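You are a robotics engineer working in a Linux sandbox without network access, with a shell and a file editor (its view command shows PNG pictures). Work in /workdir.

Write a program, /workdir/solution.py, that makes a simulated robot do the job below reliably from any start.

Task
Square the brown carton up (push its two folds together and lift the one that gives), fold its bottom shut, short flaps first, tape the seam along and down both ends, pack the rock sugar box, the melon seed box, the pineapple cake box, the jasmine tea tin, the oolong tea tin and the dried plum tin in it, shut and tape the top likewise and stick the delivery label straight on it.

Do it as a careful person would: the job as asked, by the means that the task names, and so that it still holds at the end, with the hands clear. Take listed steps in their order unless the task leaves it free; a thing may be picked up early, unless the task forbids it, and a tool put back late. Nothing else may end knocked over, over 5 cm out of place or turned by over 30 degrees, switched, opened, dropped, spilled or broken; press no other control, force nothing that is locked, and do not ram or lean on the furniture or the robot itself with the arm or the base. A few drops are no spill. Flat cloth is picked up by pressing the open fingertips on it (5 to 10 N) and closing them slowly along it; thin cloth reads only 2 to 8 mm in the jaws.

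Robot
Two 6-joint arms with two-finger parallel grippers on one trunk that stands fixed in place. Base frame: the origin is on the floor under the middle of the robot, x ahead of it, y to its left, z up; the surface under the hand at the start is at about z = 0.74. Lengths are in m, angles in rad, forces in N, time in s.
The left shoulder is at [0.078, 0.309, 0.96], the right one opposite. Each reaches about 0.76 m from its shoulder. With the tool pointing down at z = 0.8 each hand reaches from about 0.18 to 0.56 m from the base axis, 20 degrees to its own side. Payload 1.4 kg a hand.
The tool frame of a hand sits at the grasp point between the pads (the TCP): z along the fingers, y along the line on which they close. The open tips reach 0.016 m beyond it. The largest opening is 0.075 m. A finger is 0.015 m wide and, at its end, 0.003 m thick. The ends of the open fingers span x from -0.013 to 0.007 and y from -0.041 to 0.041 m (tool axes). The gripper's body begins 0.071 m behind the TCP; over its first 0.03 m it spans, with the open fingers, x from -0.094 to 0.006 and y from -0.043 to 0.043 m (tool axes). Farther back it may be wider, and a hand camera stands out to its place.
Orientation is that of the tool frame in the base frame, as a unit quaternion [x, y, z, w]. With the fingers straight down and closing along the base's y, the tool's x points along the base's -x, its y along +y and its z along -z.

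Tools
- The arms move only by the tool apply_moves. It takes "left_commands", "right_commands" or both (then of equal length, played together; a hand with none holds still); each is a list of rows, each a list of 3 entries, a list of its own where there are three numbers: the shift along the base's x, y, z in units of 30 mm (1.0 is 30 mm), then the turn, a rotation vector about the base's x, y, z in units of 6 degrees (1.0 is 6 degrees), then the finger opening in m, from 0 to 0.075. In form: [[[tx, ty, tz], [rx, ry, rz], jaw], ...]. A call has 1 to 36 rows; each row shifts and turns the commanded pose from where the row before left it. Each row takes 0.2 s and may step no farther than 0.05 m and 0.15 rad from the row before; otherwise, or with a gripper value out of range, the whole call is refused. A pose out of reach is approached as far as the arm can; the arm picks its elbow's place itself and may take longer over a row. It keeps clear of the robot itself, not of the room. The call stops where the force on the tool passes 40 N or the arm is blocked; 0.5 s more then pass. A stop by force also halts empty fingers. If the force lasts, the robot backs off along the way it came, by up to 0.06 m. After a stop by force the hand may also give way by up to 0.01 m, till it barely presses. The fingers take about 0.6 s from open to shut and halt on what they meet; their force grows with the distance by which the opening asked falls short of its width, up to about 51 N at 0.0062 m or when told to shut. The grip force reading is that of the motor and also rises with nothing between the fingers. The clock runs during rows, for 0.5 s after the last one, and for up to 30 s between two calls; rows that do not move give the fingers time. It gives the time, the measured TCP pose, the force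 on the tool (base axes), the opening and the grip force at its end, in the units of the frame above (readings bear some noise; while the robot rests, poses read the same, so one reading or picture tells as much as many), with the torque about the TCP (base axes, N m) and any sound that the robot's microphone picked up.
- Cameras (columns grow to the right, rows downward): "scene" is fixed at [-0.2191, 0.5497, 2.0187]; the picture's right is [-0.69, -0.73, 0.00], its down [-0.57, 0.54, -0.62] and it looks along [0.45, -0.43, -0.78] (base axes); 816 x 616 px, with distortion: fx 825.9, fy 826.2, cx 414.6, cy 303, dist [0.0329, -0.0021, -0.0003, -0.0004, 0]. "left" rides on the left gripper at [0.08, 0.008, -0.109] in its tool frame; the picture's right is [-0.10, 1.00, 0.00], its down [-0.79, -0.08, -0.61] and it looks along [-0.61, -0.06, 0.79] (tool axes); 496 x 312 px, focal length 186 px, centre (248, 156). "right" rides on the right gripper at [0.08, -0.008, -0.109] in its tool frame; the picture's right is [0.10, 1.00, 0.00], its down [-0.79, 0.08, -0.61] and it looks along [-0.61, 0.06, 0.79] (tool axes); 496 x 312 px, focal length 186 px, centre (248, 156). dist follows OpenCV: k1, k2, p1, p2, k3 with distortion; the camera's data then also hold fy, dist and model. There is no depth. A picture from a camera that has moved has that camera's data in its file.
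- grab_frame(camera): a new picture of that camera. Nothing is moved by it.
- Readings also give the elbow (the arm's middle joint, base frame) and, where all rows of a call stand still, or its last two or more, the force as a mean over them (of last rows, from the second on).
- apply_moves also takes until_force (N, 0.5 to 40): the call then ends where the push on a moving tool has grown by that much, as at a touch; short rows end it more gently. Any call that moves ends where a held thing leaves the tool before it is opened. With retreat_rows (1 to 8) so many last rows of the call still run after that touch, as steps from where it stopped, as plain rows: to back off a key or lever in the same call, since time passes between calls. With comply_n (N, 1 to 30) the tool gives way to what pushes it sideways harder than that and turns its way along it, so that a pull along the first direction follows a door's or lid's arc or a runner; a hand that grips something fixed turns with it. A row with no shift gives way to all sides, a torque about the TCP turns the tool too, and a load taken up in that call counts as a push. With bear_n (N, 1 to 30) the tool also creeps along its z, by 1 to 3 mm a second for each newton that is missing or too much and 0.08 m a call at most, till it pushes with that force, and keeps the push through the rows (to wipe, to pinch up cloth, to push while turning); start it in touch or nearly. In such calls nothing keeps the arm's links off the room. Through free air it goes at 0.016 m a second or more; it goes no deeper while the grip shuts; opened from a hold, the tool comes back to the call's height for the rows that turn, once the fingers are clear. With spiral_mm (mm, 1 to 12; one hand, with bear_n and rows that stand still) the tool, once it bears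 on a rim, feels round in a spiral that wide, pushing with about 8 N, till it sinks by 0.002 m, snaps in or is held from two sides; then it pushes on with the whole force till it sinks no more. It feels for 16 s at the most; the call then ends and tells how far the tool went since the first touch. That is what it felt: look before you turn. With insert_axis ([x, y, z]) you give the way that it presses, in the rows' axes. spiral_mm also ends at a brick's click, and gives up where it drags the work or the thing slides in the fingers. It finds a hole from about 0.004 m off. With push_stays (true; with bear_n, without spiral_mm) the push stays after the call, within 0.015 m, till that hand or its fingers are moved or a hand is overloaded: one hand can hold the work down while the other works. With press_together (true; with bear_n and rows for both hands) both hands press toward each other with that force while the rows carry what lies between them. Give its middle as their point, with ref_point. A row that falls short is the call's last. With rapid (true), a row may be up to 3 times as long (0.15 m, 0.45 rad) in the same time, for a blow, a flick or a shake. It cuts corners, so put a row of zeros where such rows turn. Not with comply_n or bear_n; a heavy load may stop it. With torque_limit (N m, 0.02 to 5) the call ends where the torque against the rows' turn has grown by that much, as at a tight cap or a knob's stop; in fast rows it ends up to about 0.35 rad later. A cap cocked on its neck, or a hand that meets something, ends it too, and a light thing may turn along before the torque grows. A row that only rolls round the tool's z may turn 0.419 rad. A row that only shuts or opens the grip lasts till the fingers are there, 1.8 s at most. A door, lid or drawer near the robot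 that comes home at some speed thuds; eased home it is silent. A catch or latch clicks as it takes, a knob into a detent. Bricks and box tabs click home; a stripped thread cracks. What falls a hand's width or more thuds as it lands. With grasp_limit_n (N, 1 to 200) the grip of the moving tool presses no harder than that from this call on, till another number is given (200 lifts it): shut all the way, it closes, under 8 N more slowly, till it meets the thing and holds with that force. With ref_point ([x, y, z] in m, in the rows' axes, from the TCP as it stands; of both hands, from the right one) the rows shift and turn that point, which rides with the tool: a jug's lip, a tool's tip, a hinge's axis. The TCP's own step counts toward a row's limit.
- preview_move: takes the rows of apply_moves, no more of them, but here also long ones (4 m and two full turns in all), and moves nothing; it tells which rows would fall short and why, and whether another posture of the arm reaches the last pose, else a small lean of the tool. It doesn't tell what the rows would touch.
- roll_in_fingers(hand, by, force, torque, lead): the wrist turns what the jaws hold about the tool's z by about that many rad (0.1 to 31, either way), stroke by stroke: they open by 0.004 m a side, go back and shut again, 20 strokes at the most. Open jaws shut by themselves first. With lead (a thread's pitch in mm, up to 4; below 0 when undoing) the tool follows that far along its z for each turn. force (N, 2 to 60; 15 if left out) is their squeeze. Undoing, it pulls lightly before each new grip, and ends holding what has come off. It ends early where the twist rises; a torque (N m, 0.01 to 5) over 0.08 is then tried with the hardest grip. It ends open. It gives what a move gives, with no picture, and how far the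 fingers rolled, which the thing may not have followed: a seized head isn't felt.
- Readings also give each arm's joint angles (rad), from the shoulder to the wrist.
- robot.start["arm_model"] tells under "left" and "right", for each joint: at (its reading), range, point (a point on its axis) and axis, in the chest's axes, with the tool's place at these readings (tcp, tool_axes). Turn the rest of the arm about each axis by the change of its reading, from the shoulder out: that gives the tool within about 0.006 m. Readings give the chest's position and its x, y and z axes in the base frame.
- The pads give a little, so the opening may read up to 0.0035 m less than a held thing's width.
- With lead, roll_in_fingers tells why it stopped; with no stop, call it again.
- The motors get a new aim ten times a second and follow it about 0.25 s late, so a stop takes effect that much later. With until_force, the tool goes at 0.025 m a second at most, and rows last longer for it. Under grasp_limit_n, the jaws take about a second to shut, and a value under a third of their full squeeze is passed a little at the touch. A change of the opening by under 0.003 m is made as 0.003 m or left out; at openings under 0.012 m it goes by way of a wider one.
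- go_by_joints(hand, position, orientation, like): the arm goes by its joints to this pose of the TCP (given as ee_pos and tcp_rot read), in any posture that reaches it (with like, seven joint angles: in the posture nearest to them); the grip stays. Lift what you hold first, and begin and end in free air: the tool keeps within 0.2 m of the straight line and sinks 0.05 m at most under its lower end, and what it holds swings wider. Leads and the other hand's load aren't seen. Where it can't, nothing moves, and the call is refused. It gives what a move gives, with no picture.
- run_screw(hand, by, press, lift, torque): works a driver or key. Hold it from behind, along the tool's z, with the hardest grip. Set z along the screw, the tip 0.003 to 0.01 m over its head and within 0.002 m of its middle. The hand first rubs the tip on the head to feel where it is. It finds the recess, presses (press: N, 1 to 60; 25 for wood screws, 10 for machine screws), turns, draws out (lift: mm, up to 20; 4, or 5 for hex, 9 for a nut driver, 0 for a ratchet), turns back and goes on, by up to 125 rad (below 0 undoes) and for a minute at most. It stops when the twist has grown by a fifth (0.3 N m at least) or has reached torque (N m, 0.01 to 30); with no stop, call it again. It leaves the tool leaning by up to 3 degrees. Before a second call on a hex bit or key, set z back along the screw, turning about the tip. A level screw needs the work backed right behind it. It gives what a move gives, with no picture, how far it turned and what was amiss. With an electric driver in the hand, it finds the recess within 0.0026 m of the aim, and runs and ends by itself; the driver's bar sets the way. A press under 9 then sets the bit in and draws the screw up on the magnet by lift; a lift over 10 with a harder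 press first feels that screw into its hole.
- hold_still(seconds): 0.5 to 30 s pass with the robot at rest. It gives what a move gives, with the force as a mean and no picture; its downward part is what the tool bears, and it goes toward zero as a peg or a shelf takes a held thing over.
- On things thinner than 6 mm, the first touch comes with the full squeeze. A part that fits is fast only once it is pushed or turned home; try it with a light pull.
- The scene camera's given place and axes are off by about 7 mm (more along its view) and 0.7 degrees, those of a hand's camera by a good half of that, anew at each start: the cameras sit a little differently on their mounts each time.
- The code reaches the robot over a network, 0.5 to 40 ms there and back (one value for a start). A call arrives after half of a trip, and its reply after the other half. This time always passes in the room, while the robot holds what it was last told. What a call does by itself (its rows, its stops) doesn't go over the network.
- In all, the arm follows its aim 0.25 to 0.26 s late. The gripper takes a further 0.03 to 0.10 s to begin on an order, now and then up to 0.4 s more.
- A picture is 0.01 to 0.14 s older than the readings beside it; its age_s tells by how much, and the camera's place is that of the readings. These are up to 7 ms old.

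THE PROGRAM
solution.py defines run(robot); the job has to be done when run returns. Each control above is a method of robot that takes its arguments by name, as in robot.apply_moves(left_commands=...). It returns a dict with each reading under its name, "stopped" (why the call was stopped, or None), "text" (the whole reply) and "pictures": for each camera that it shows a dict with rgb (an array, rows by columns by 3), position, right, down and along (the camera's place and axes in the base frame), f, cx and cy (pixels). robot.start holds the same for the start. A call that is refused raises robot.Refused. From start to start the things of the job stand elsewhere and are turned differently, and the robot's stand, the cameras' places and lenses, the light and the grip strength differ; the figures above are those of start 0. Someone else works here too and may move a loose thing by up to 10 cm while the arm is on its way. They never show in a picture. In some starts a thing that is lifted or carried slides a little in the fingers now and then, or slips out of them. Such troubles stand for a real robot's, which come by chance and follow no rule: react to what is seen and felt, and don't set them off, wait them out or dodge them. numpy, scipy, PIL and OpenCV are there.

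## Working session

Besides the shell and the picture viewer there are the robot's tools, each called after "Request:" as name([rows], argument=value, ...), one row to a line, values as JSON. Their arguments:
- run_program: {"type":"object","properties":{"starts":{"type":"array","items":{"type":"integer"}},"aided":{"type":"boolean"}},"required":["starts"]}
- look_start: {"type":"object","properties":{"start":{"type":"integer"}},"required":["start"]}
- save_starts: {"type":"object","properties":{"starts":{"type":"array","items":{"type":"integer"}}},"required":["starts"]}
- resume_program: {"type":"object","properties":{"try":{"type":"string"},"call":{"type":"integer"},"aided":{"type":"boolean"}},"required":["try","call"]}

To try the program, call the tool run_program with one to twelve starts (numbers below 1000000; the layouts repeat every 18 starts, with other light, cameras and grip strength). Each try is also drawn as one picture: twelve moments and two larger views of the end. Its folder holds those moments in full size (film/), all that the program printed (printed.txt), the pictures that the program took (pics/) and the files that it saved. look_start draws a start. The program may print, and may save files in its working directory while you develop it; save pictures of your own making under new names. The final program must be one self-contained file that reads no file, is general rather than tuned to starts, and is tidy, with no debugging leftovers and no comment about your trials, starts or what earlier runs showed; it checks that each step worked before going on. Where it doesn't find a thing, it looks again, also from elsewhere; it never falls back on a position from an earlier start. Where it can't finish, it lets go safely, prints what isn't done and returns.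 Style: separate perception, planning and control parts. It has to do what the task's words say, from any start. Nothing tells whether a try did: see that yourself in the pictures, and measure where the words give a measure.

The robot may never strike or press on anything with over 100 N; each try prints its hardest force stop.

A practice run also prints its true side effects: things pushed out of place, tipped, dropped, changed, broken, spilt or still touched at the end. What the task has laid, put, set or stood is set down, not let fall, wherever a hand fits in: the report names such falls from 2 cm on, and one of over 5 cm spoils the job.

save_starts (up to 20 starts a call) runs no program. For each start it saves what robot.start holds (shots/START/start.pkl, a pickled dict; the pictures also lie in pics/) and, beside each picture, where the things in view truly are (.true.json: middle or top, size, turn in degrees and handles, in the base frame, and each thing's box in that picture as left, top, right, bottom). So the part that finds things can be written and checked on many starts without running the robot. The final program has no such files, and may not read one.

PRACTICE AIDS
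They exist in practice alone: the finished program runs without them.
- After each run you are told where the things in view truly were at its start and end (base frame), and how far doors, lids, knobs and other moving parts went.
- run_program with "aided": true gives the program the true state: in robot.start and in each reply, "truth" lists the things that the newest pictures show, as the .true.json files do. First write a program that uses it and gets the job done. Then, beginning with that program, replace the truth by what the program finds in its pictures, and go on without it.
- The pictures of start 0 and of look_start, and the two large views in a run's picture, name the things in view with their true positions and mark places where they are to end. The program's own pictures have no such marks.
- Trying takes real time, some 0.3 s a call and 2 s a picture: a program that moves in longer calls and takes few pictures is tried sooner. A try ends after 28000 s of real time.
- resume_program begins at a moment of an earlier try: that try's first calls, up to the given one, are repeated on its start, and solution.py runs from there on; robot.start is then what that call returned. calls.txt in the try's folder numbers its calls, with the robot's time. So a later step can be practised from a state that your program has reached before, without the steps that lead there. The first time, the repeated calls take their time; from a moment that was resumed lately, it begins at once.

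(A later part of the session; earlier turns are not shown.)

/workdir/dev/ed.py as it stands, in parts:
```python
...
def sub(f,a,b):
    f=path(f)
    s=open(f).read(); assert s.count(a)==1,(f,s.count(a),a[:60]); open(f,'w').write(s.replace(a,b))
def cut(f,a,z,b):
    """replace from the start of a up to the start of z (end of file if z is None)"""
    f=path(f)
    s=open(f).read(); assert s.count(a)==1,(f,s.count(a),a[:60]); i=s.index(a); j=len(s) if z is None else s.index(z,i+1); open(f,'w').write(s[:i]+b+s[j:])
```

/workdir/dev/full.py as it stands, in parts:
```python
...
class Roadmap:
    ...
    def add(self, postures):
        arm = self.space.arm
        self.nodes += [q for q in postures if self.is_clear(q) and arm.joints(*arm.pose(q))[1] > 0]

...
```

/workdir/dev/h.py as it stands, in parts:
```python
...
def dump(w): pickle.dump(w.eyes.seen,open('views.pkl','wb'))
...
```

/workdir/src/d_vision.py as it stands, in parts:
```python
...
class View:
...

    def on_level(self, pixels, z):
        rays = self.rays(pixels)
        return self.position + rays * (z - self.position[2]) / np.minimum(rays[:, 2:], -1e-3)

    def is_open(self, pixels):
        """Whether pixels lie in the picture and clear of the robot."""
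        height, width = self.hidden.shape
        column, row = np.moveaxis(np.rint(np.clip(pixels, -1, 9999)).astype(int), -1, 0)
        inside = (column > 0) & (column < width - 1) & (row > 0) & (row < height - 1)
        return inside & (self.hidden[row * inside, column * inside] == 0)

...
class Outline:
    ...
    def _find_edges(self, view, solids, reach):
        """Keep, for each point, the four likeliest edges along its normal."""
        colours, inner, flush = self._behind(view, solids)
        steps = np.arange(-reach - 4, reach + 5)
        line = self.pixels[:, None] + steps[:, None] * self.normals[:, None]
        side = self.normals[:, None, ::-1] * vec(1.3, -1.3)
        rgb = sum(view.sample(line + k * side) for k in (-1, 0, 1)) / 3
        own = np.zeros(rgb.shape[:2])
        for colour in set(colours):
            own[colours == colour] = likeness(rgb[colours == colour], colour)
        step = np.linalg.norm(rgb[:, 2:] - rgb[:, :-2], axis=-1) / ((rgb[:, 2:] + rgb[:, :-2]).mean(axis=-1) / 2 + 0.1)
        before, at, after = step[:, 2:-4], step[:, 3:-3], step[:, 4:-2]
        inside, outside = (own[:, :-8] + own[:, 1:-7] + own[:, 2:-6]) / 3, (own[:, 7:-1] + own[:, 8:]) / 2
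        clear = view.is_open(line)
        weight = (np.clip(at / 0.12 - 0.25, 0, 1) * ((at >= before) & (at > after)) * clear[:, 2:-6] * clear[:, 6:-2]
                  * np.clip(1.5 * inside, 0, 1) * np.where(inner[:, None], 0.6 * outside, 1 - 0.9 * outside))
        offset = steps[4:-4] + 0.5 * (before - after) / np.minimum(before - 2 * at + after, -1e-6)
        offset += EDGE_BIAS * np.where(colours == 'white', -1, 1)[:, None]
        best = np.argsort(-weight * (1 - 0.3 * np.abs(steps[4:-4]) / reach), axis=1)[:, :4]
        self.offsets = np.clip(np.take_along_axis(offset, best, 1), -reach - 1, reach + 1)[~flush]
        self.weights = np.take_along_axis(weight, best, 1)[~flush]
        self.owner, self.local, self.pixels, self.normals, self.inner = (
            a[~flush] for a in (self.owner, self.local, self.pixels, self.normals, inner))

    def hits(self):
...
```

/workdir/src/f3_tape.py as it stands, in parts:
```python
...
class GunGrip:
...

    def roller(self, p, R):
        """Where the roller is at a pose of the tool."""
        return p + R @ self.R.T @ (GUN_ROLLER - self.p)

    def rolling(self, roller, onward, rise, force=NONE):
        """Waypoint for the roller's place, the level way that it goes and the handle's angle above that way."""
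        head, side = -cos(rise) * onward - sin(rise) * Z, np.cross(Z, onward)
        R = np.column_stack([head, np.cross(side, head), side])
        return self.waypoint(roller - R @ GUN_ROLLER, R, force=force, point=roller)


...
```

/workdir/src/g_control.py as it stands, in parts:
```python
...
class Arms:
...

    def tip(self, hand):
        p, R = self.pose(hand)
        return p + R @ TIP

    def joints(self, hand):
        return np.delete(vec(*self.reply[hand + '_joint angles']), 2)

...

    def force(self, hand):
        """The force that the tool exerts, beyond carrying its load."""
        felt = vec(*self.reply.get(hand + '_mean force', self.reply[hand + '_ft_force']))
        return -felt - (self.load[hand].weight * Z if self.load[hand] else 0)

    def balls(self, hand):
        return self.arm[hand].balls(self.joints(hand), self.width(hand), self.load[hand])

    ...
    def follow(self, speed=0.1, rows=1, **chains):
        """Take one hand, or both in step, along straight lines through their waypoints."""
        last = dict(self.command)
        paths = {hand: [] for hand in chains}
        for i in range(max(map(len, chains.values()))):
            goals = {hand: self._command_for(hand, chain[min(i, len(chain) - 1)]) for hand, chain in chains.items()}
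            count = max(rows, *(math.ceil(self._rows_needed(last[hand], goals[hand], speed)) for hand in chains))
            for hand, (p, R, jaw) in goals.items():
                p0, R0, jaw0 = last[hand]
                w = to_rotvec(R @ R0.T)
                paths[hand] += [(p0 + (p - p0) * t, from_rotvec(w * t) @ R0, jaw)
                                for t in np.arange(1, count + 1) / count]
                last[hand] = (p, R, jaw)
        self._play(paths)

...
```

```bash
cd /workdir; python3 - <<'E'
import ast,re,collections
src=open('solution.py').read()
t=ast.parse(src)
attrs={n.attr for n in ast.walk(t) if isinstance(n,ast.Attribute) and isinstance(n.ctx,ast.Load)}
loads={n.id for n in ast.walk(t) if isinstance(n,ast.Name) and isinstance(n.ctx,ast.Load)}
for c in t.body:
    if isinstance(c,ast.ClassDef):
        for f in c.body:
            if isinstance(f,ast.FunctionDef) and f.name not in attrs and not f.name.startswith('__'): print('method',c.name,f.name)
            if isinstance(f,ast.AnnAssign) and f.target.id not in attrs: print('field',c.name,f.target.id)
    if isinstance(c,ast.FunctionDef) and c.name not in loads: print('func',c.name)
    if isinstance(c,ast.Assign):
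        for n in ast.walk(c.targets[0]):
            if isinstance(n,ast.Name) and n.id not in loads: print('const',n.id)
stores={n.attr for n in ast.walk(t) if isinstance(n,ast.Attribute) and isinstance(n.ctx,ast.Store)}
print('attr never read',stores-attrs)
E
for n in on_level '\.roller(' '\.tip(' '\.lead(' '\.force(' '\.inner'; do echo "$n: $(grep -c "$n" solution.py) dev: $(grep -l "$n" dev/{h,drv,dry,xj,off,ends,gr}.py 2>/dev/null | tr '\n' ' ')"; done; cat src/f1_carton.py src/f2_flaps.py
```

```text
method View on_level
method GunGrip roller
method Arms tip
func run
attr never read {'inner'}
on_level: 1 dev: 
\.roller(: 0 dev: 
\.tip(: 0 dev: dev/xj.py 
\.lead(: 1 dev: 
\.force(: 0 dev: dev/drv.py dev/xj.py 
\.inner: 1 dev: 
# ======================================================================================
# Planning: opening the carton and moving it about
# ======================================================================================

# The angle of the right wall, and the pushes on its fold, inward and down, that take it there.
SQUEEZE = [(2, 15, 0), (4, 25, 0.5), (6, 29, 1.5), (10, 27, 2.7), (15, 24, 4), (20, 19, 5), (30, 14, 5), (42, 11, 6),
           (54, 8, 6.5), (66, 6.5, 8), (78, 5, 9), (90, 3, 12), (100, 1.2, 12)]
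OVERBEND = [(110, 0, 10), (122, 0, 8), (130, 0, 7), (137, 0, 7)]
FLAT = 2                                    # the angle at which the flat carton lies
CAUGHT = 20                                 # from this angle on the open fingers can catch the right fold


def between(a, b, step=0.03):
    """A thing on its way from one place to another, the ends included."""
    spin = wrap(b.yaw - a.yaw)
    count = 2 + int(max(norm(b.place - a.place) / step, abs(spin) / 10))
    return [replace(a, place=a.place + (b.place - a.place) * t, yaw=a.yaw + spin * t) for t in np.linspace(0, 1, count)]


def passing(a, b):
    """How the carton may come to rest on its way from one place and shape to another."""
    if a.lying != b.lying:
        return [b]
    if isinstance(b, FlatCarton):
        return between(a, b)
    a = a.opened(15) if isinstance(a, FlatCarton) else a
    first, last = (np.minimum([c.shear, *c.flaps.values()], [100] + [90] * 4) for c in (a, b))
    count = max(len(between(a, b)), 2 + int(np.abs(last - first).max() / 11))
    return [replace(b, place=place, yaw=yaw, shear=shear, flaps=dict(zip(b.flaps, flaps))) for place, yaw, (shear, *flaps)
            in zip(*(np.linspace(*ends, count) for ends in ((a.place, b.place), (a.yaw, b.yaw), (first, last))))]


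def moved_to(thing, goal):
    return replace(thing, place=goal.place, yaw=goal.yaw)


def riding(waypoint, a, b):
    """A waypoint that goes along with a thing from one place to another."""
    return waypoint.turned(turn(Z, b.yaw - a.yaw), a.place).shifted(b.place - a.place)


def inward(hand, yaw, lean, slant):
    """Tool frame with the fingers down, leaning toward the other hand along yaw and slanting away from the robot."""
    return aim(yaw + 90, 90 - slant) @ turn(X, SIDE[hand] * lean)


def outward(hand, point, pitch):
    """Tool frame with the fingers pointing straight away from the arm's base."""
    return aim(azimuth(point - arm_base(hand)), pitch)


def sliding(carton, goal):
    """Ways to slide the carton, flat or nearly so, to a goal, with a fingertip bearing on each half."""
    flat, end, high = carton.flattened(), goal.flattened(), 0.07 + 2 * HALF_WIDTH * sin(carton.shear)
    pairs = [((-0.15, 0), (0.15, 0)), ((-0.11, 0), (0.11, 0)), ((-0.165, -0.09), (0.12, 0)), ((-0.15, 0), (0.15, 0.08))]
    for spots, *pitches in itertools.product(pairs, *[(72, GRIPPING_PITCH)] * 2):
        def at(c, bear=0.0, up=0.0, drag=0.0):
            pair = {}
            for hand, spot, pitch in zip(SIDE, spots, pitches):
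                point, first, last = (f.place + turn(Z, f.yaw) @ vec(*spot, 0) for f in (c, flat, end))
                pair[hand] = replace(pressing(point + (flat.size[2] + up) * Z, outward(hand, point, pitch), 0),
                                     force=drag * (last - first) / max(0.02, norm(last - first)) - bear * Z)
            return pair

        yield [*(reach(hand, at(flat, up=high)[hand]) for hand in SIDE),
               both(at(flat, up=0.01), after=flat), both(at(flat, 5), rows=3),
               both(*(at(c, 5, drag=3.2) for c in between(flat, end)), speed=0.05, rows=2, level=True, after=end),
               both(at(end), at(end, up=high), rows=3, after=goal)]


def astride(foot, along, R, angle, push=0.0, bear=0.0):
    """The open hand astride the right fold: one fingertip bears on the top wall, the other pushes from outside."""
    wall, jaw = 2 * HALF_WIDTH, 0.065
    top = BOARD + wall * sin(angle)
    up = top - jaw * R[2, 1]
    out = max(wall * cos(angle) - (top - up) * (R[:, 2] @ along) / R[2, 2], up * cos(angle) / sin(angle))
    outer = foot + (out + BOARD / 2) * along + up * Z
    return replace(pressing(outer + jaw / 2 * R[:, 1], R, 0, jaw), force=-push * along - bear * Z,
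                   point=at_height(outer + jaw * R[:, 1], outer[2]))


def squaring(carton):
    """Ways to push the two folds together, lift the right one and bend the creases well past square.

    The left fingertip is planted beside the left fold. The shut right hand starts the right fold on its way,
    with the edge of its tips right on the crease, where the flat carton gives best; then it catches the fold
    between its open fingers, to bear it over. The carton may stand open at the start.
    """
    flat, shear = carton.flattened(), max(FLAT, carton.shear)
    along, ahead = heading(flat.yaw), heading(flat.yaw + 90)
    swept = (standing_block(flat.place - 0.02 * along, (0.41, flat.size[1], 0.16), flat.yaw),
             standing_block(flat.fold(LEFT) - 0.055 * along, (0.11, flat.size[1], 0.11), flat.yaw, TABLE + 0.05))
    for offset, slant in itertools.product((0, -0.03, 0.03), (0, 12)):
        foot = flat.fold(RIGHT) - 0.149 * along + offset * ahead

        def stopping(angle, push=0.0):
            R = inward(LEFT, flat.yaw, np.interp(angle, [30, 90], [32, 42]), slant + 7)
            return replace(pressing(flat.fold(LEFT) - 0.008 * along + offset * ahead, R, 0),
                           force=0.9 * push * along - (3 + push / 3) * (push > 0) * Z)

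        def lifting(angle, push=0.0, bear=0.0):
            R = inward(RIGHT, flat.yaw, 22 if shear < 5 else 10, slant + max(0, angle - 10) / 6)
            up = 0.15 * sin(angle) + (0.002 if shear < 5 else -0.005)
            return fingertip(foot + (0.15 * cos(angle) + 0.003) * along + up * Z, R, -push * along - bear * Z)

        def bending(angle, *forces):
            return astride(foot, along, inward(RIGHT, flat.yaw, 22, slant + 15), angle, *forces)

        def squeezing(right, first, last, after):
            stages = [(first, 3, 2 * (first > FLAT))] + [stage for stage in SQUEEZE if first <= stage[0] <= last]
            return both(*({LEFT: stopping(*stage[:2]), RIGHT: right(*stage)} for stage in stages), rows=4, after=after)

        caught = max(CAUGHT, shear - 8)
        catching = bending(caught).shifted(0.008 * along)
        beside = {LEFT: stopping(shear).shifted(0.008 * Z), RIGHT: catching.shifted(0.05 * Z)}
        starting = []
        if shear < CAUGHT:
            touching = pressing(foot + 0.168 * along, lifting(shear).R, 4)
            starting = [move(RIGHT, touching, rows=4, feels=True),
                        move(RIGHT, lifting(shear).shifted((0.012 + shear / 4000) * along), rows=2, exact=True),
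                        replace(squeezing(lifting, shear, 78, flat.opened(78)), hold=1),
                        both(*({LEFT: stopping(angle, 3), RIGHT: lifting(angle).shifted(gap * along)}
                               for angle, gap in ((60, 0), (42, 0.005), (30, 0.025))), rows=2, after=flat.opened(30)),
                        move(RIGHT, lifting(30).shifted(0.025 * along + 0.06 * Z), beside[RIGHT].shifted(0.02 * Z),
                             opens=True)]
            beside[RIGHT] = touching.shifted(0.012 * Z, force=NONE)
        yield [*(reach(hand, beside[hand].shifted(0.07 * Z)) for hand in SIDE), both(beside, exact=True, swept=swept),
               *starting, move(RIGHT, catching, after=flat.opened(caught)), squeezing(bending, caught, 100, flat.opened(100)),
               move(LEFT, *(stopping(100).shifted(up * Z - out * along) for up, out in ((0.004, 0), (0.05, 0.035), (0.19, 0.06)))),
               move(RIGHT, *(bending(*stage) for stage in OVERBEND), rows=4, hold=12, after=flat.opened(135)),
               move(RIGHT, bending(125, 0, 4), bending(110, 0, 3), bending(100, 0, 2), bending(93),
                    bending(93).shifted(0.06 * Z + 0.03 * along), rows=3, after=flat.opened(90))]


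def dragging(carton, goal):
    """Ways to pinch an upright long flap and slide the carton to a goal."""
    way = between(carton, goal)
    for pitch, along, side, flip, hand in itertools.product((85, 65, 45), (0, -0.06, 0.06), LONG_FLAPS, (0, 180), SIDE):
        if carton.flaps[side] < 20:
            grasp = on_flap(carton, side, Waypoint(carton.hinge(side)[0] + (FLAP - 0.015) * Z + along * carton.along,
                                                   aim(carton.yaw + flip, pitch), 0.04))
            end = riding(grasp, carton, goal)
            yield [reach(hand, grasp.shifted(0.07 * Z)), move(hand, grasp), pinch_card(hand, grasp),
                   move(hand, *(replace(riding(grasp, carton, c), jaw=0, force=0.5 * Z) for c in way), speed=0.06,
                        level=True, after=goal, swept=[c.hull() for c in way[1:]]),
                   release(hand, end), move(hand, end.shifted(0.07 * Z))]


def at_end(hand, point, yaw, lean, slant, push=0.0, gap=0.0, lift=0.0):
    """A hand with its fingertips at its end of the carton, in line with a point in the carton's middle."""
    return fingertip(point - SIDE[hand] * (HALF_LENGTH + 0.005 + gap) * heading(yaw), inward(hand, yaw, lean, slant),
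                     SIDE[hand] * push * heading(yaw) + lift * Z)


def skew(carton):
    """An untaped carton tends to fold up again; fingertips that are so far out of line hold it square."""
    return 0 if carton.taped or carton.is_shut() else 0.007


def shoving(carton, goal):
    """Ways to slide the carton to a goal between the fingertips of both hands."""
    way, height = between(carton, goal), carton.middle()[2] - TABLE + 0.01
    push = 7 if carton.taped and not carton.lying else 4.5
    leans = (35, 22) if carton.lying or min(carton.flaps[side] for side in SHORT_FLAPS) < 30 else (30, 20, 12)

    def handiest(hand, arm):
        def room(stance):
            return min(0.25, *(arm.aims(at_end(hand, c.point(up=height), c.yaw, *stance, push))[1] for c in (carton, goal)))

        return sorted(itertools.product(leans, (20, 0, 35, 50)), key=room, reverse=True)[:4]

    for stances in itertools.product(*(handiest(hand, Arm(hand)) for hand in SIDE)):
        def at(c, share, gap=0.0, back=0.0):
            pair = {hand: at_end(hand, c.point(up=height) - SIDE[hand] * skew(c) * c.axes()[:, 1], c.yaw, *stance,
                                 share * push, gap) for hand, stance in zip(SIDE, stances)}
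            return {hand: w.shifted(-back * w.R[:, 2]) for hand, w in pair.items()}

        yield [*(reach(hand, at(carton, 0, 0.016, 0.05)[hand]) for hand in SIDE),
               both(at(carton, 0, 0.014), at(carton, 1), rows=3),
               both(*(at(c, 1) for c in way), at(goal, 1), rows=2, level=True, after=goal, swept=[c.hull() for c in way[1:]]),
               both(at(goal, 0, 0.014), at(goal, 0, 0.016, 0.05), rows=2)]


def shifting(carton, goal):
    """Ways to slide the carton to a goal, whatever its shape."""
    if carton.shear < 40:
        return sliding(carton, goal)
    return itertools.chain(() if carton.lying else dragging(carton, goal), shoving(carton, goal))


def rolling(carton):
    """Ways to take the carton between the fingertips at its centre of mass and roll it over its far edge.

    The hands lift it and turn it through most of the way in the air; the table takes it round the rest.
    """
    grip, hull = carton.balance() - 0.005 * carton.across, carton.hull()
    high, back = grip[2] - TABLE, ((hull.corners() - grip) @ carton.across).max()
    radius, start = math.hypot(back, high), azimuth((-back, high))
    after = replace(carton, lying=False) if carton.lying else replace(carton, lying=True, taped=True, flaps=UNFOLDED)
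    bear = 2 if after.taped else 1.5    # the open flaps take less
    for first, drift, lean in itertools.product((65, 55), (0, -0.02, -0.04), (42, 33)):
        def at(point, turned, push, gap=0.0, lift=0.0):
            off = skew(carton) * (cos(turned) * Z + sin(turned) * carton.across)
            return {hand: at_end(hand, point - SIDE[hand] * off, carton.yaw, lean, max(5, first - turned), push, gap, lift)
                    for hand in SIDE}

        def arc(turned):
            edge = at_height(grip, TABLE) + (drift - high) * carton.across
            return edge + radius * (cos(start - turned) * carton.across + sin(start - turned) * Z)

        def in_air(share):
            height = radius * max(sin(start - spin * share - ahead) for ahead in (-10, 5, 20)) + 0.01
            return at(at_height(grip + (arc(lands) - grip) * share, TABLE + height), spin * share, 9, lift=0.8)

        spin, lands, end = first - 5, first - 13, arc(90)
        after = replace(after, place=at_height(after.place + end - after.balance(), TABLE))
        over_edge = [at(arc(turned) - 0.003 * Z, max(spin, turned), 9, lift=-bear) for turned in (lands, (lands + 90) / 2, 90, 90)]
        upper = standing_block(grip + drift / 2 * carton.across, (0.23, 2 * radius, 0.2), carton.yaw, TABLE + 0.09)
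        yield [*(reach(hand, at(grip + 0.07 * Z, 15, 0, 0.035)[hand]) for hand in SIDE),
               both(at(grip, 0, 0, 0.012), exact=True),
               both(at(grip, 0, 3), at(grip, 0, 9), rows=3, slack=0.022),
               both(*map(in_air, np.linspace(0, 1, 6)), *over_edge, speed=0.06, rows=3, after=after,
                    swept=(upper, after.hull()), comfort=(spin - (start - 90) + 16) / 30),
               both(at(end, 90, 0), at(end, 90, 0, 0.015), rows=3),
               both(at(end + 0.07 * Z, first - 25, 0, 0.04))]


# ======================================================================================
# Planning: the flaps
# ======================================================================================

# A flap's angle, with the push on a short flap or the torque on a long one that takes it there.
SHORT_PUSH = [(0, 1), (10, 4), (20, 6), (30, 6.5), (45, 6), (60, 5), (75, 5), (92, 5), (110, 5), (125, 5), (135, 6)]
LONG_TWIST = [(0, 0), (10, 0.3), (20, 0.45), (35, 0.4), (50, 0.3), (65, 0.28), (80, 0.27)]
LONGEST_LEAD = 0.056    # an arm that pushes lightly from farther off than this counts as blocked


def on_flap(carton, side, waypoint, angle=None):
    """A waypoint that is given for an upright flap, turned with that flap."""
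    hinge, way, _ = carton.hinge(side)
    return waypoint.turned(turn(way, -(carton.flaps[side] if angle is None else angle)), hinge)


def bracing(carton, hand):
    """Ways to steady the carton by its near flap: the legs that take hold and those that let go.

    The flap is held a little outward, so that the short flaps don't catch on its ends.
    """
    for pitch, flip in itertools.product((50, 70, 35, 95), (0, 180)):
        along = SIDE[hand] * carton.along
        upright = Waypoint(carton.hinge(NEAR)[0] + 0.05 * Z - 0.06 * along, aim(azimuth(along), pitch, flip), 0.05)
        grasp, hold = on_flap(carton, NEAR, upright), replace(on_flap(carton, NEAR, upright, -2), jaw=0)
        above = grasp.turned(turn(carton.along, 12), grasp.p).shifted(0.052 * Z - 0.02 * along)
        yield ([reach(hand, above), move(hand, grasp), pinch_card(hand, grasp),
                move(hand, hold, exact=True), move(hand, replace(hold, force=-3 * Z), rows=3)],
               [move(hand, hold, replace(grasp, jaw=0), rows=2), release(hand, grasp), move(hand, above)])


def folding_short(carton, side, farthest):
    """Ways to push a short flap in with the hand on its side, near the wall that the other hand steadies."""
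    square = replace(carton, shear=90)
    result = riding_wall(square, carton).with_flaps(**{side: 0.6 * farthest})
    for (take_hold, let_go), slant in itertools.product(bracing(carton, OTHER[side]), (20, 30, None)):
        def pushing(angle, push, lean=None, radius=0.06):
            stance = riding_wall(replace(carton, shear=np.interp(angle, [0, 30], [carton.shear, 90])), carton)
            hinge, way, into = stance.hinge(side)
            out, onward = cos(angle) * Z + sin(angle) * into, cos(angle) * into - sin(angle) * Z
            aside = np.interp(angle, [30, 75], [0.04, 0]) if slant is None else np.interp(angle, [15, 45, 75], [0.043, 0.035, 0.023])
            tip = hinge + SIDE[side] * aside * way + radius * out - 0.005 * onward
            lean = np.interp(angle, [30, 60, 110], [30, 18, 4]) if lean is None else lean
            if slant is None:
                return fingertip(tip - 0.006 * onward, aim(azimuth(SIDE[side] * carton.along), 68 - 0.8 * lean), push * onward)
            return fingertip(tip, inward(side, carton.yaw, lean, slant - np.interp(angle, [40, 90], [0, 15])), push * onward)

        yield [*take_hold, reach(side, pushing(-30, 0, 30, 0.095)),
               move(side, pushing(-20, 0), after=result.with_flaps(**{side: farthest})),
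               move(side, *(pushing(*stage) for stage in SHORT_PUSH if stage[0] <= 45), rows=4, slack=0.023),
               move(side, *(pushing(*stage) for stage in SHORT_PUSH if 45 < stage[0] <= farthest), rows=4, hold=7),
               move(side, *(pushing(angle, 0) for angle in (100, 70, 40) if angle < farthest),
                    pushing(25, 0, 30, 0.1), rows=2, after=result),
               *let_go]


def riding_wall(carton, before):
    """The carton shifted so that its near wall is where it was before."""
    return replace(carton, place=carton.place + before.wall(NEAR)[0] - carton.wall(NEAR)[0])


def keeping_down(carton):
    """Ways for the right fingertip to keep the right flap down: the legs that press it, and the one that leaves it."""
    hinge, _, into = carton.hinge(RIGHT)
    first = min(carton.flaps[RIGHT], 75)
    for flip, pitch in ((0, 85), (180, 60), (0, 70), (180, 80)):
        def down(angle, push, up=0.0):
            point = hinge - 0.036 * carton.across + 0.052 * (cos(angle) * Z + sin(angle) * into) + (0.002 + up) * Z
            lean = turn(heading(azimuth(point - arm_base(RIGHT)) - 90), 200 * up)
            return pressing(point, lean @ aim(carton.yaw + flip, pitch), push)

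        yield ([reach(RIGHT, down(first, 0, 0.075)),
                move(RIGHT, down(first, 0, 0.012), down((first + 95) / 2, 1.8), down(95, 3), rows=4,
                     after=carton.with_flaps(right=88))],
               [move(RIGHT, down(85, 0), down(first, 0, 0.075), rows=3)])


def folding_long(carton, side):
    """Ways to pinch a long flap at its left end and fold it; the hand lies so flat that it passes the other one.

    The right flap is kept down while the first long flap goes over it.
    """
    hinge, way, _ = carton.hinge(side)
    aids = keeping_down(carton) if side == FAR else [([], [])]
    for (press, leave), pitch in itertools.product(aids, (6, 12, 0)):
        grasp = Waypoint(hinge - 0.095 * carton.along + 0.046 * Z, aim(carton.yaw, pitch), 0.04)

        def folded(angle, torque=0.0, push=3.0 if carton.taped else 5.0, jaw=0.0):
            held = replace(on_flap(carton, side, grasp, angle), jaw=jaw, force=-push * Z, point=hinge, torque=-torque * way)
            return replace(held, force=held.force * LONGEST_LEAD / max(LONGEST_LEAD, Arm(LEFT).lead(held)))

        def state(angle):
            return carton.with_flaps(**{side: angle, RIGHT: 88})

        taken, loose = on_flap(carton, side, grasp), folded(50, 0, 0, 0.025)
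        stages = [stage for stage in LONG_TWIST if stage[0] >= min(carton.flaps[side] - 5, 80)]
        yield [reach(LEFT, taken.shifted(0.03 * Z - 0.06 * carton.along)),
               move(LEFT, taken.shifted(0.004 * Z - 0.045 * carton.along), exact=True), move(LEFT, taken, slack=0.012),
               pinch_card(LEFT, taken), *press,
               *(move(LEFT, folded(*stage), rows=4, hold=12 * (stage is stages[-1]), width=(0.0005, 0.008), slack=0.02,
                      after=state(stage[0])) for stage in stages),
               move(LEFT, replace(loose, jaw=0), rows=6, after=state(50)), release(LEFT, loose),
               move(LEFT, loose.shifted(0.005 * Z - 0.05 * carton.along), loose.shifted(0.05 * Z - 0.06 * carton.along),
                    after=state(46)), *leave]
```

```bash
cd /workdir; cp -r src /tmp/src_before_tidy; grep -n "\.force(\|\.tip(" dev/drv.py dev/h.py dev/dry.py | cut -c1-160; cat dev/build.py; cd dev; python3 - <<'E'
from ed import *
cut('d_vision.py','    def on_level(','    def is_open(','')
sub('d_vision.py','''        self.owner, self.local, self.pixels, self.normals, self.inner = (
            a[~flush] for a in (self.owner, self.local, self.pixels, self.normals, inner))
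''','''        self.owner, self.local = self.owner[~flush], self.local[~flush]
        self.pixels, self.normals = self.pixels[~flush], self.normals[~flush]
''')
cut('f3_tape.py','    def roller(self','    def rolling(self','')
cut('g_control.py','    def tip(self','    def joints(self','')
cut('g_control.py','    def force(self','    def balls(self','')
sub('g_control.py','p0, R0, jaw0 = last[hand]','p0, R0, _ = last[hand]')
E
cd ..; awk 'length>120 {print FILENAME": "FNR": "length}' src/*.py | wc -l
```

```text
dev/drv.py:18:                if verbose and leg.speed and (verbose>1 or leg.after or leg.sound or leg.feels): print('  ',i,tstate(w),*[f"{h[0]} e{((w.arms.pose
import glob,sys
s=''.join(open(f).read() for f in sorted(glob.glob('/workdir/src/*.py'))).rstrip()+'\n'
open('/workdir/dev/full.py','w').write(s)
if 'final' in sys.argv: open('/workdir/solution.py','w').write(s)
66
```

```bash
cd /workdir; head -8 dev/drv.py | cut -c1-200; cat > dev/wrap.py <<'E'
"""Wrap long lines of src at a good place inside brackets; the syntax tree must stay the same."""
import ast,glob,io,tokenize,sys
LIM=120
def once(text,skip):
    lines=text.split('\n'); toks=list(tokenize.generate_tokens(io.StringIO(text).readline))
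    stack=[]; info=[]
    for t in toks:
        if t.type==tokenize.OP and t.string in ')]}' and stack: stack.pop()
        info.append(list(stack))
        if t.type==tokenize.OP and t.string in '([{': stack.append(t)
    for n,l in enumerate(lines,1):
        if len(l)<=LIM or l in skip: continue
        best=None
        for i,t in enumerate(toks):
            if t.start[0]!=n or not info[i] or toks[i-1].end[0]!=n or t.type in (tokenize.NL,tokenize.COMMENT) or t.string in ')]}': continue
            prev=toks[i-1]
            kind=0 if t.string=='for' else 0.3 if prev.string==',' else 0.5 if t.string in ('if','or','and','else') else 0.9 if t.string in ('+','-') and prev.string not in '(,[=' and l[t.start[1]+1]==' ' else None
            if kind is None: continue
            op=info[i][-1]
            if op.start[0]==n and lines[n-1][op.end[1]:].strip()=='' : continue
            nxt=[u for u in toks if u.start>op.start][0]
            col=op.end[1] if nxt.type!=tokenize.NL else len(l)-len(l.lstrip())
            head,tail=l[:t.start[1]].rstrip(),' '*col+l[t.start[1]:]
            if len(head)>LIM or len(tail)>LIM or col>=t.start[1]-8: continue
            if prev.string==',' and any(u.string in('for','lambda') and info[k]==info[i] for k,u in enumerate(toks[max(0,i-5):i],max(0,i-5))): continue
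            later=any(o.start[0]==n and o.start[1]>=t.start[1] for k,u in enumerate(toks) if u.start[0]==n+1 for o in info[k])
            cost=len(info[i])+kind+3*later+0.004*abs(len(head)-100)+(0.6 if len(tail.strip())<12 else 0)
            if best is None or cost<best[0]: best=(cost,head,tail)
        if best is None: skip.add(l); print('CANNOT',n,l.strip()[:60]); continue
        lines[n-1:n]=best[1:]
        return '\n'.join(lines)
for f in sorted(glob.glob('/workdir/src/*.py')):
    s0=s=open(f).read(); skip=set()
    while (t:=once(s,skip)): s=t
    assert ast.dump(ast.parse(s))==ast.dump(ast.parse(s0))
    open(f,'w').write(s)
E
cp -r src /tmp/src_mid; timeout 300 python3 dev/wrap.py; diff -U0 -r /tmp/src_mid src | grep '^+' | cut -c2-
```

```text
"""drive the job's steps with checkpoints"""
from h import *
from cal import errs
def tstate(w):
    t=w.arms.robot.T; c=t.get('brown carton')
    if not c: return ''
    g=lambda n:t.get('brown carton '+n,{}).get('now',-1)
    return f"{np.round(np.array(c['centre'])*1e3).astype(int)} y{c['yaw']:.0f} t{c['tilt']} sh{g('left wall'):.0f} "+' '.join(e[0].upper()+''.join(f" {g(s+' '+e+' flap'):.0f}" for s in('left','right',
CANNOT 275 """The tape gun, with its head toward yaw. It belongs on its
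CANNOT 181 return view.is_open(spots).mean() - 0.02 * norm(q - PARKED) 
CANNOT 58 """How far blocks are from the other things; from what the b
CANNOT 92 commanded[hand] = space.arm.commanded_balls(w, space.load) i
CANNOT 138 """The places to slide the carton to, one after the other, s
CANNOT 92 """Find the gun after a fall, and put it back on its plate. 
++ src/a_geometry.py	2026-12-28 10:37:23.166083098 +0000
        return np.vstack([np.linspace(corners[i], corners[i | bit],
                                      2 + int(norm(corners[i] - corners[i | bit]) / 0.025))
++ src/c_things.py	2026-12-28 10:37:23.207177549 +0000
            return [Solid(cylinder(self.size[1], self.size[0]), self.middle(), turn(Z, self.yaw) @ turn(Y, 90),
                          self.colour)]
        return [replace(self, roll=roll, rise=rise)
                for roll, rise in ((0, 0), (180, 4), (90, 6), (-90, 21), (-90, -15), (-90, -50))]
++ src/d_vision.py	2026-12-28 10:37:23.255825852 +0000
        return np.clip((0.36 - light) / 0.1, 0,
                       1) * np.clip(3.5 - 10 * np.linalg.norm(c + vec(0.03, 0.1), axis=-1), 0, 1)
    alike, board = (np.linalg.norm(shades[:, None] + offset - shades, axis=-1) < 0.07
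                    for offset in (0, (0.16, 0.15, -0.03)))
        shifts = np.column_stack([np.concatenate([o.shifts(*seen) for o, seen in zip(outlines, scene(v))])
                                  for v in nudged])
                    step = np.linalg.solve(normal, slopes.T @ (pull * offsets).sum(axis=1)
                                           - rates.T @ missed[:, 0] - at)
++ src/d_wfind.py	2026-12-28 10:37:23.336753033 +0000
                             [*thing.place[:2], thing.yaw, thing.roll, thing.rise], [shift, shift, spin, 12, 12],
                             views, others)
    return fit_thing(functools.partial(placed, thing), [*thing.place[:2], thing.yaw], [shift, shift, spin],
                     views, others)
    around = [at_height(corners[(corners @ heading(a)).argmax()] + 0.025 * heading(a), TABLE)
              for a in range(15, 360, 30)]
    found = filter(None, (search(lying, views, (0.15, -0.85), (0.9, 0.5), yaws, others, 0.015)
                          for lying in thing.ways_up()))
        return replace(placed(carton, values), shear=values[3],
                       flaps=dict(zip(carton.flaps, np.minimum(values[4:8], 96))))
    return np.all([rays @ facing < -0.25] + [s.reach_of_rays(eye, rays) > distance - 0.012 for s in solids_of(things)],
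                  axis=0)
++ src/e_travel.py	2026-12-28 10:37:23.388501270 +0000
KEPT_OFF = [replace(block, half=block.half + 0.018)
            for block in ROBOT_BODY[:1]] + ROBOT_BODY[1:]   # nearer moves are refused
        gaps = box_distance((points[None] - self.middles[:, None]) @ self.axes, self.halves[:, None],
                            self.rounds) - radii
        return box_distance((points[None] - self.middles[:, None]) @ self.axes, self.halves[:, None],
                            self.rounds).min() - 0.06
        roads.add([via for via, room in vias if room > 0.02] + [q - vec(0, lift, 0, 0, 0, 0)
                                                                for lift in (0.15, 0.35, 0.7)])
    for distance, pitch, roll, glance, swing in itertools.product(distances, pitches, rolls, glances,
                                                                  range(-90, 91, 30)):
    spots = scene.project(np.array(list(itertools.product(np.arange(0.25, 0.7, 0.03),
                                                          np.arange(-0.6, 0.3, 0.03), [0.8]))))
        return 10 * min(off_line.min(),
                        0.15) - max(0.5, unit(p + R @ CAMERA - target) @ to_scene) - 0.05 * norm(q - start)
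            if table.room_at(spot)[0] > 0.04 and merit(space, [touch.shifted(up * Z) for up in (0.018, 0.06)],
                                                       True) > 0.8:
++ src/f0_plan.py	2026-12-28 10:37:23.399526306 +0000
        stops = [replace(carton, place=(carton.place + goal.place) / 2 + vec(x, y, 0),
                         yaw=carton.yaw + t * (goal.yaw - carton.yaw))
++ src/f1_carton.py	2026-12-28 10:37:23.457840203 +0000
    return [replace(b, place=place, yaw=yaw, shear=shear, flaps=dict(zip(b.flaps, flaps)))
            for place, yaw, (shear, *flaps)
               *starting, move(RIGHT, catching, after=flat.opened(caught)),
               squeezing(bending, caught, 100, flat.opened(100)),
               move(LEFT, *(stopping(100).shifted(up * Z - out * along)
                            for up, out in ((0.004, 0), (0.05, 0.035), (0.19, 0.06)))),
            return min(0.25, *(arm.aims(at_end(hand, c.point(up=height), c.yaw, *stance, push))[1]
                               for c in (carton, goal)))
               both(*(at(c, 1) for c in way), at(goal, 1), rows=2, level=True, after=goal,
                    swept=[c.hull() for c in way[1:]]),
            return {hand: at_end(hand, point - SIDE[hand] * off, carton.yaw, lean, max(5, first - turned),
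                                 push, gap, lift)
        over_edge = [at(arc(turned) - 0.003 * Z, max(spin, turned), 9, lift=-bear)
                     for turned in (lands, (lands + 90) / 2, 90, 90)]
++ src/f2_flaps.py	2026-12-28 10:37:23.475899600 +0000
            aside = np.interp(angle, [30, 75], [0.04, 0]) if slant is None else np.interp(angle, [15, 45, 75],
                                                                                          [0.043, 0.035, 0.023])
                return fingertip(tip - 0.006 * onward, aim(azimuth(SIDE[side] * carton.along), 68 - 0.8 * lean),
                                 push * onward)
            return fingertip(tip, inward(side, carton.yaw, lean, slant - np.interp(angle, [40, 90], [0, 15])),
                             push * onward)
            held = replace(on_flap(carton, side, grasp, angle), jaw=jaw, force=-push * Z, point=hinge,
                           torque=-torque * way)
++ src/f3_tape.py	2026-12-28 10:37:23.588268795 +0000
        after = replace(gun, yaw=gun.yaw + spin,
                        place=at_height(grasp.p + turn(Z, spin) @ (gun.place - grasp.p), TABLE))
    holds = ((60, -0.058), (46, -0.055), (75, -0.085), (60, -0.125), (90, -0.125), (105, -0.135),
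             (125, -0.135), (140, -0.11))
               move(RIGHT, *(replace(riding(grasp, gun, g), jaw=0, force=lift) for g in way), speed=0.05,
                    rows=2, exact=True,
        way = [grasp.turned(turn(heading(gun.yaw), side * angle), foot)
               for angle in np.linspace(0, max(left - rest, 10), 6)]
               move(RIGHT, *(replace(w, jaw=0, force=Z) for w in way), speed=0.06, rows=2, after=after,
                    swept=blocks_of([after])),
        way = np.linspace([*rising[-1], gun.yaw], [*sinking[0] - 0.06 * heading(after.yaw), gun.yaw + by],
                          4 + int(abs(by) / 25))
        yield [reach(RIGHT, at(gun, up=0.07)), move(RIGHT, at(gun, up=0.01), exact=True),
               move(RIGHT, at(gun, 9), rows=3),
        return next(filter(None, (sliding_gun(planner, nudging_gun, start, stop)
                                  for stop in [moved_to(start, goal), *stops])), None)
        stops = [replace(gun, place=vec(x, y, TABLE)) for x in np.arange(0.32, 0.6, 0.04)
                 for y in np.arange(-0.56, -0.3, 0.04)]
        for stop in sorted(stops, key=lambda stop: norm(stop.place - gun.place)
                           + norm(stop.place - goal.place - 0.1 * Y)):
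    return [reach(LEFT, on_flaps(carton, 0.09, 0, OPEN)),
            move(LEFT, on_flaps(carton, 0.068, 0, OPEN), rows=3, exact=True),
            move(LEFT, *(on_flaps(carton, *stage) for stage in closing), on_flaps(carton, 0.005, 12),
                 rows=4, slack=0.018,
            (-0.05, 0), (-0.05, 6), (-0.05, 6), (-0.032, 6), (-0.014, 6), (-0.002, 5), (0.008, 1))),
             rows=4, sound=sound),
++ src/f5_goods.py	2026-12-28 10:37:23.601776277 +0000
    return Load(GOOD_WEIGHT, solid.middle,
                np.vstack([np.column_stack([corners, 0 * corners[:, 0]]), [*solid.middle, 0.02]]))
++ src/f6_label.py	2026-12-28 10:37:23.613845635 +0000
        yield [move(hand, *(fingertip(start + t * (above.point - start),
                                      aim(feeder.yaw + t * wrap(yaw - feeder.yaw), 26, roll))
               move(hand, holding(0.017, 0.055), holding(0.008, 0.035), holding(0.002, 0.018),
                    holding(0, 0.007), rows=3),
               move(hand, holding(-0.03, 0.012, 0.01), holding(-0.045, 0.02, 0.01), holding(-0.045, 0.06, 0.01),
                    speed=0.04),
            return pressing(label.place + along * onward + lane * aside + up * Z,
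                            aim(label.yaw + flip + swing, 42), push)
++ src/g_control.py	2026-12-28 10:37:23.632503563 +0000
                    if max(self._rows_needed(last, command, speed),
                           np.abs(b - a).max() * step / 0.17) <= 1 or step < 1e-3:
            self._call('apply_moves', grasp_limit_n=force,
                       **{hand + '_commands': [[[0, 0, 0], [0, 0, 0], self.command[hand][2]]]})
++ src/h_work.py	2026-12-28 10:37:23.662961499 +0000
                if isinstance(trouble, Blocked) and any(norm(arms.pose(hand)[0] - w.p) > 0.012
                                                        for hand, w in ends.items()):
                    return arms.go(hand, *max(ways, key=lambda way: sum(min(0.3, merit(space, [w], True))
                                                                        for w in way)),
        targets = {LEFT: [goods, between, goods - 0.1 * X, (goods + feeder) / 2, between, goods + 0.1 * X,
                          between, carton] + [goods] * 2,
++ src/h_work2.py	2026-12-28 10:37:23.673544164 +0000
        room = np.min([block.distance(spots + 0.02 * Z) for block in blocks_of(self.others(good.name)) + self.fixtures],
                      axis=0)
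        width = (min(good.size[:2]) - 0.006,
                 min(OPEN - 0.001, width_across(good, grasp) + (0.004 if carry.packs else 0.008)))
        self.perform([move(hand, grasp.shifted(0.02 * Z), exact=True),
                      move(hand, grasp, speed=0.05, exact=True, slack=0.008)])
++ src/j_pack.py	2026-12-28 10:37:23.683543009 +0000
                filter(None, (planner.by_way_of(good, self.free_spots(good, vec(0.38, 0, TABLE), 0.06))
                              for good in fitting)), None)
```

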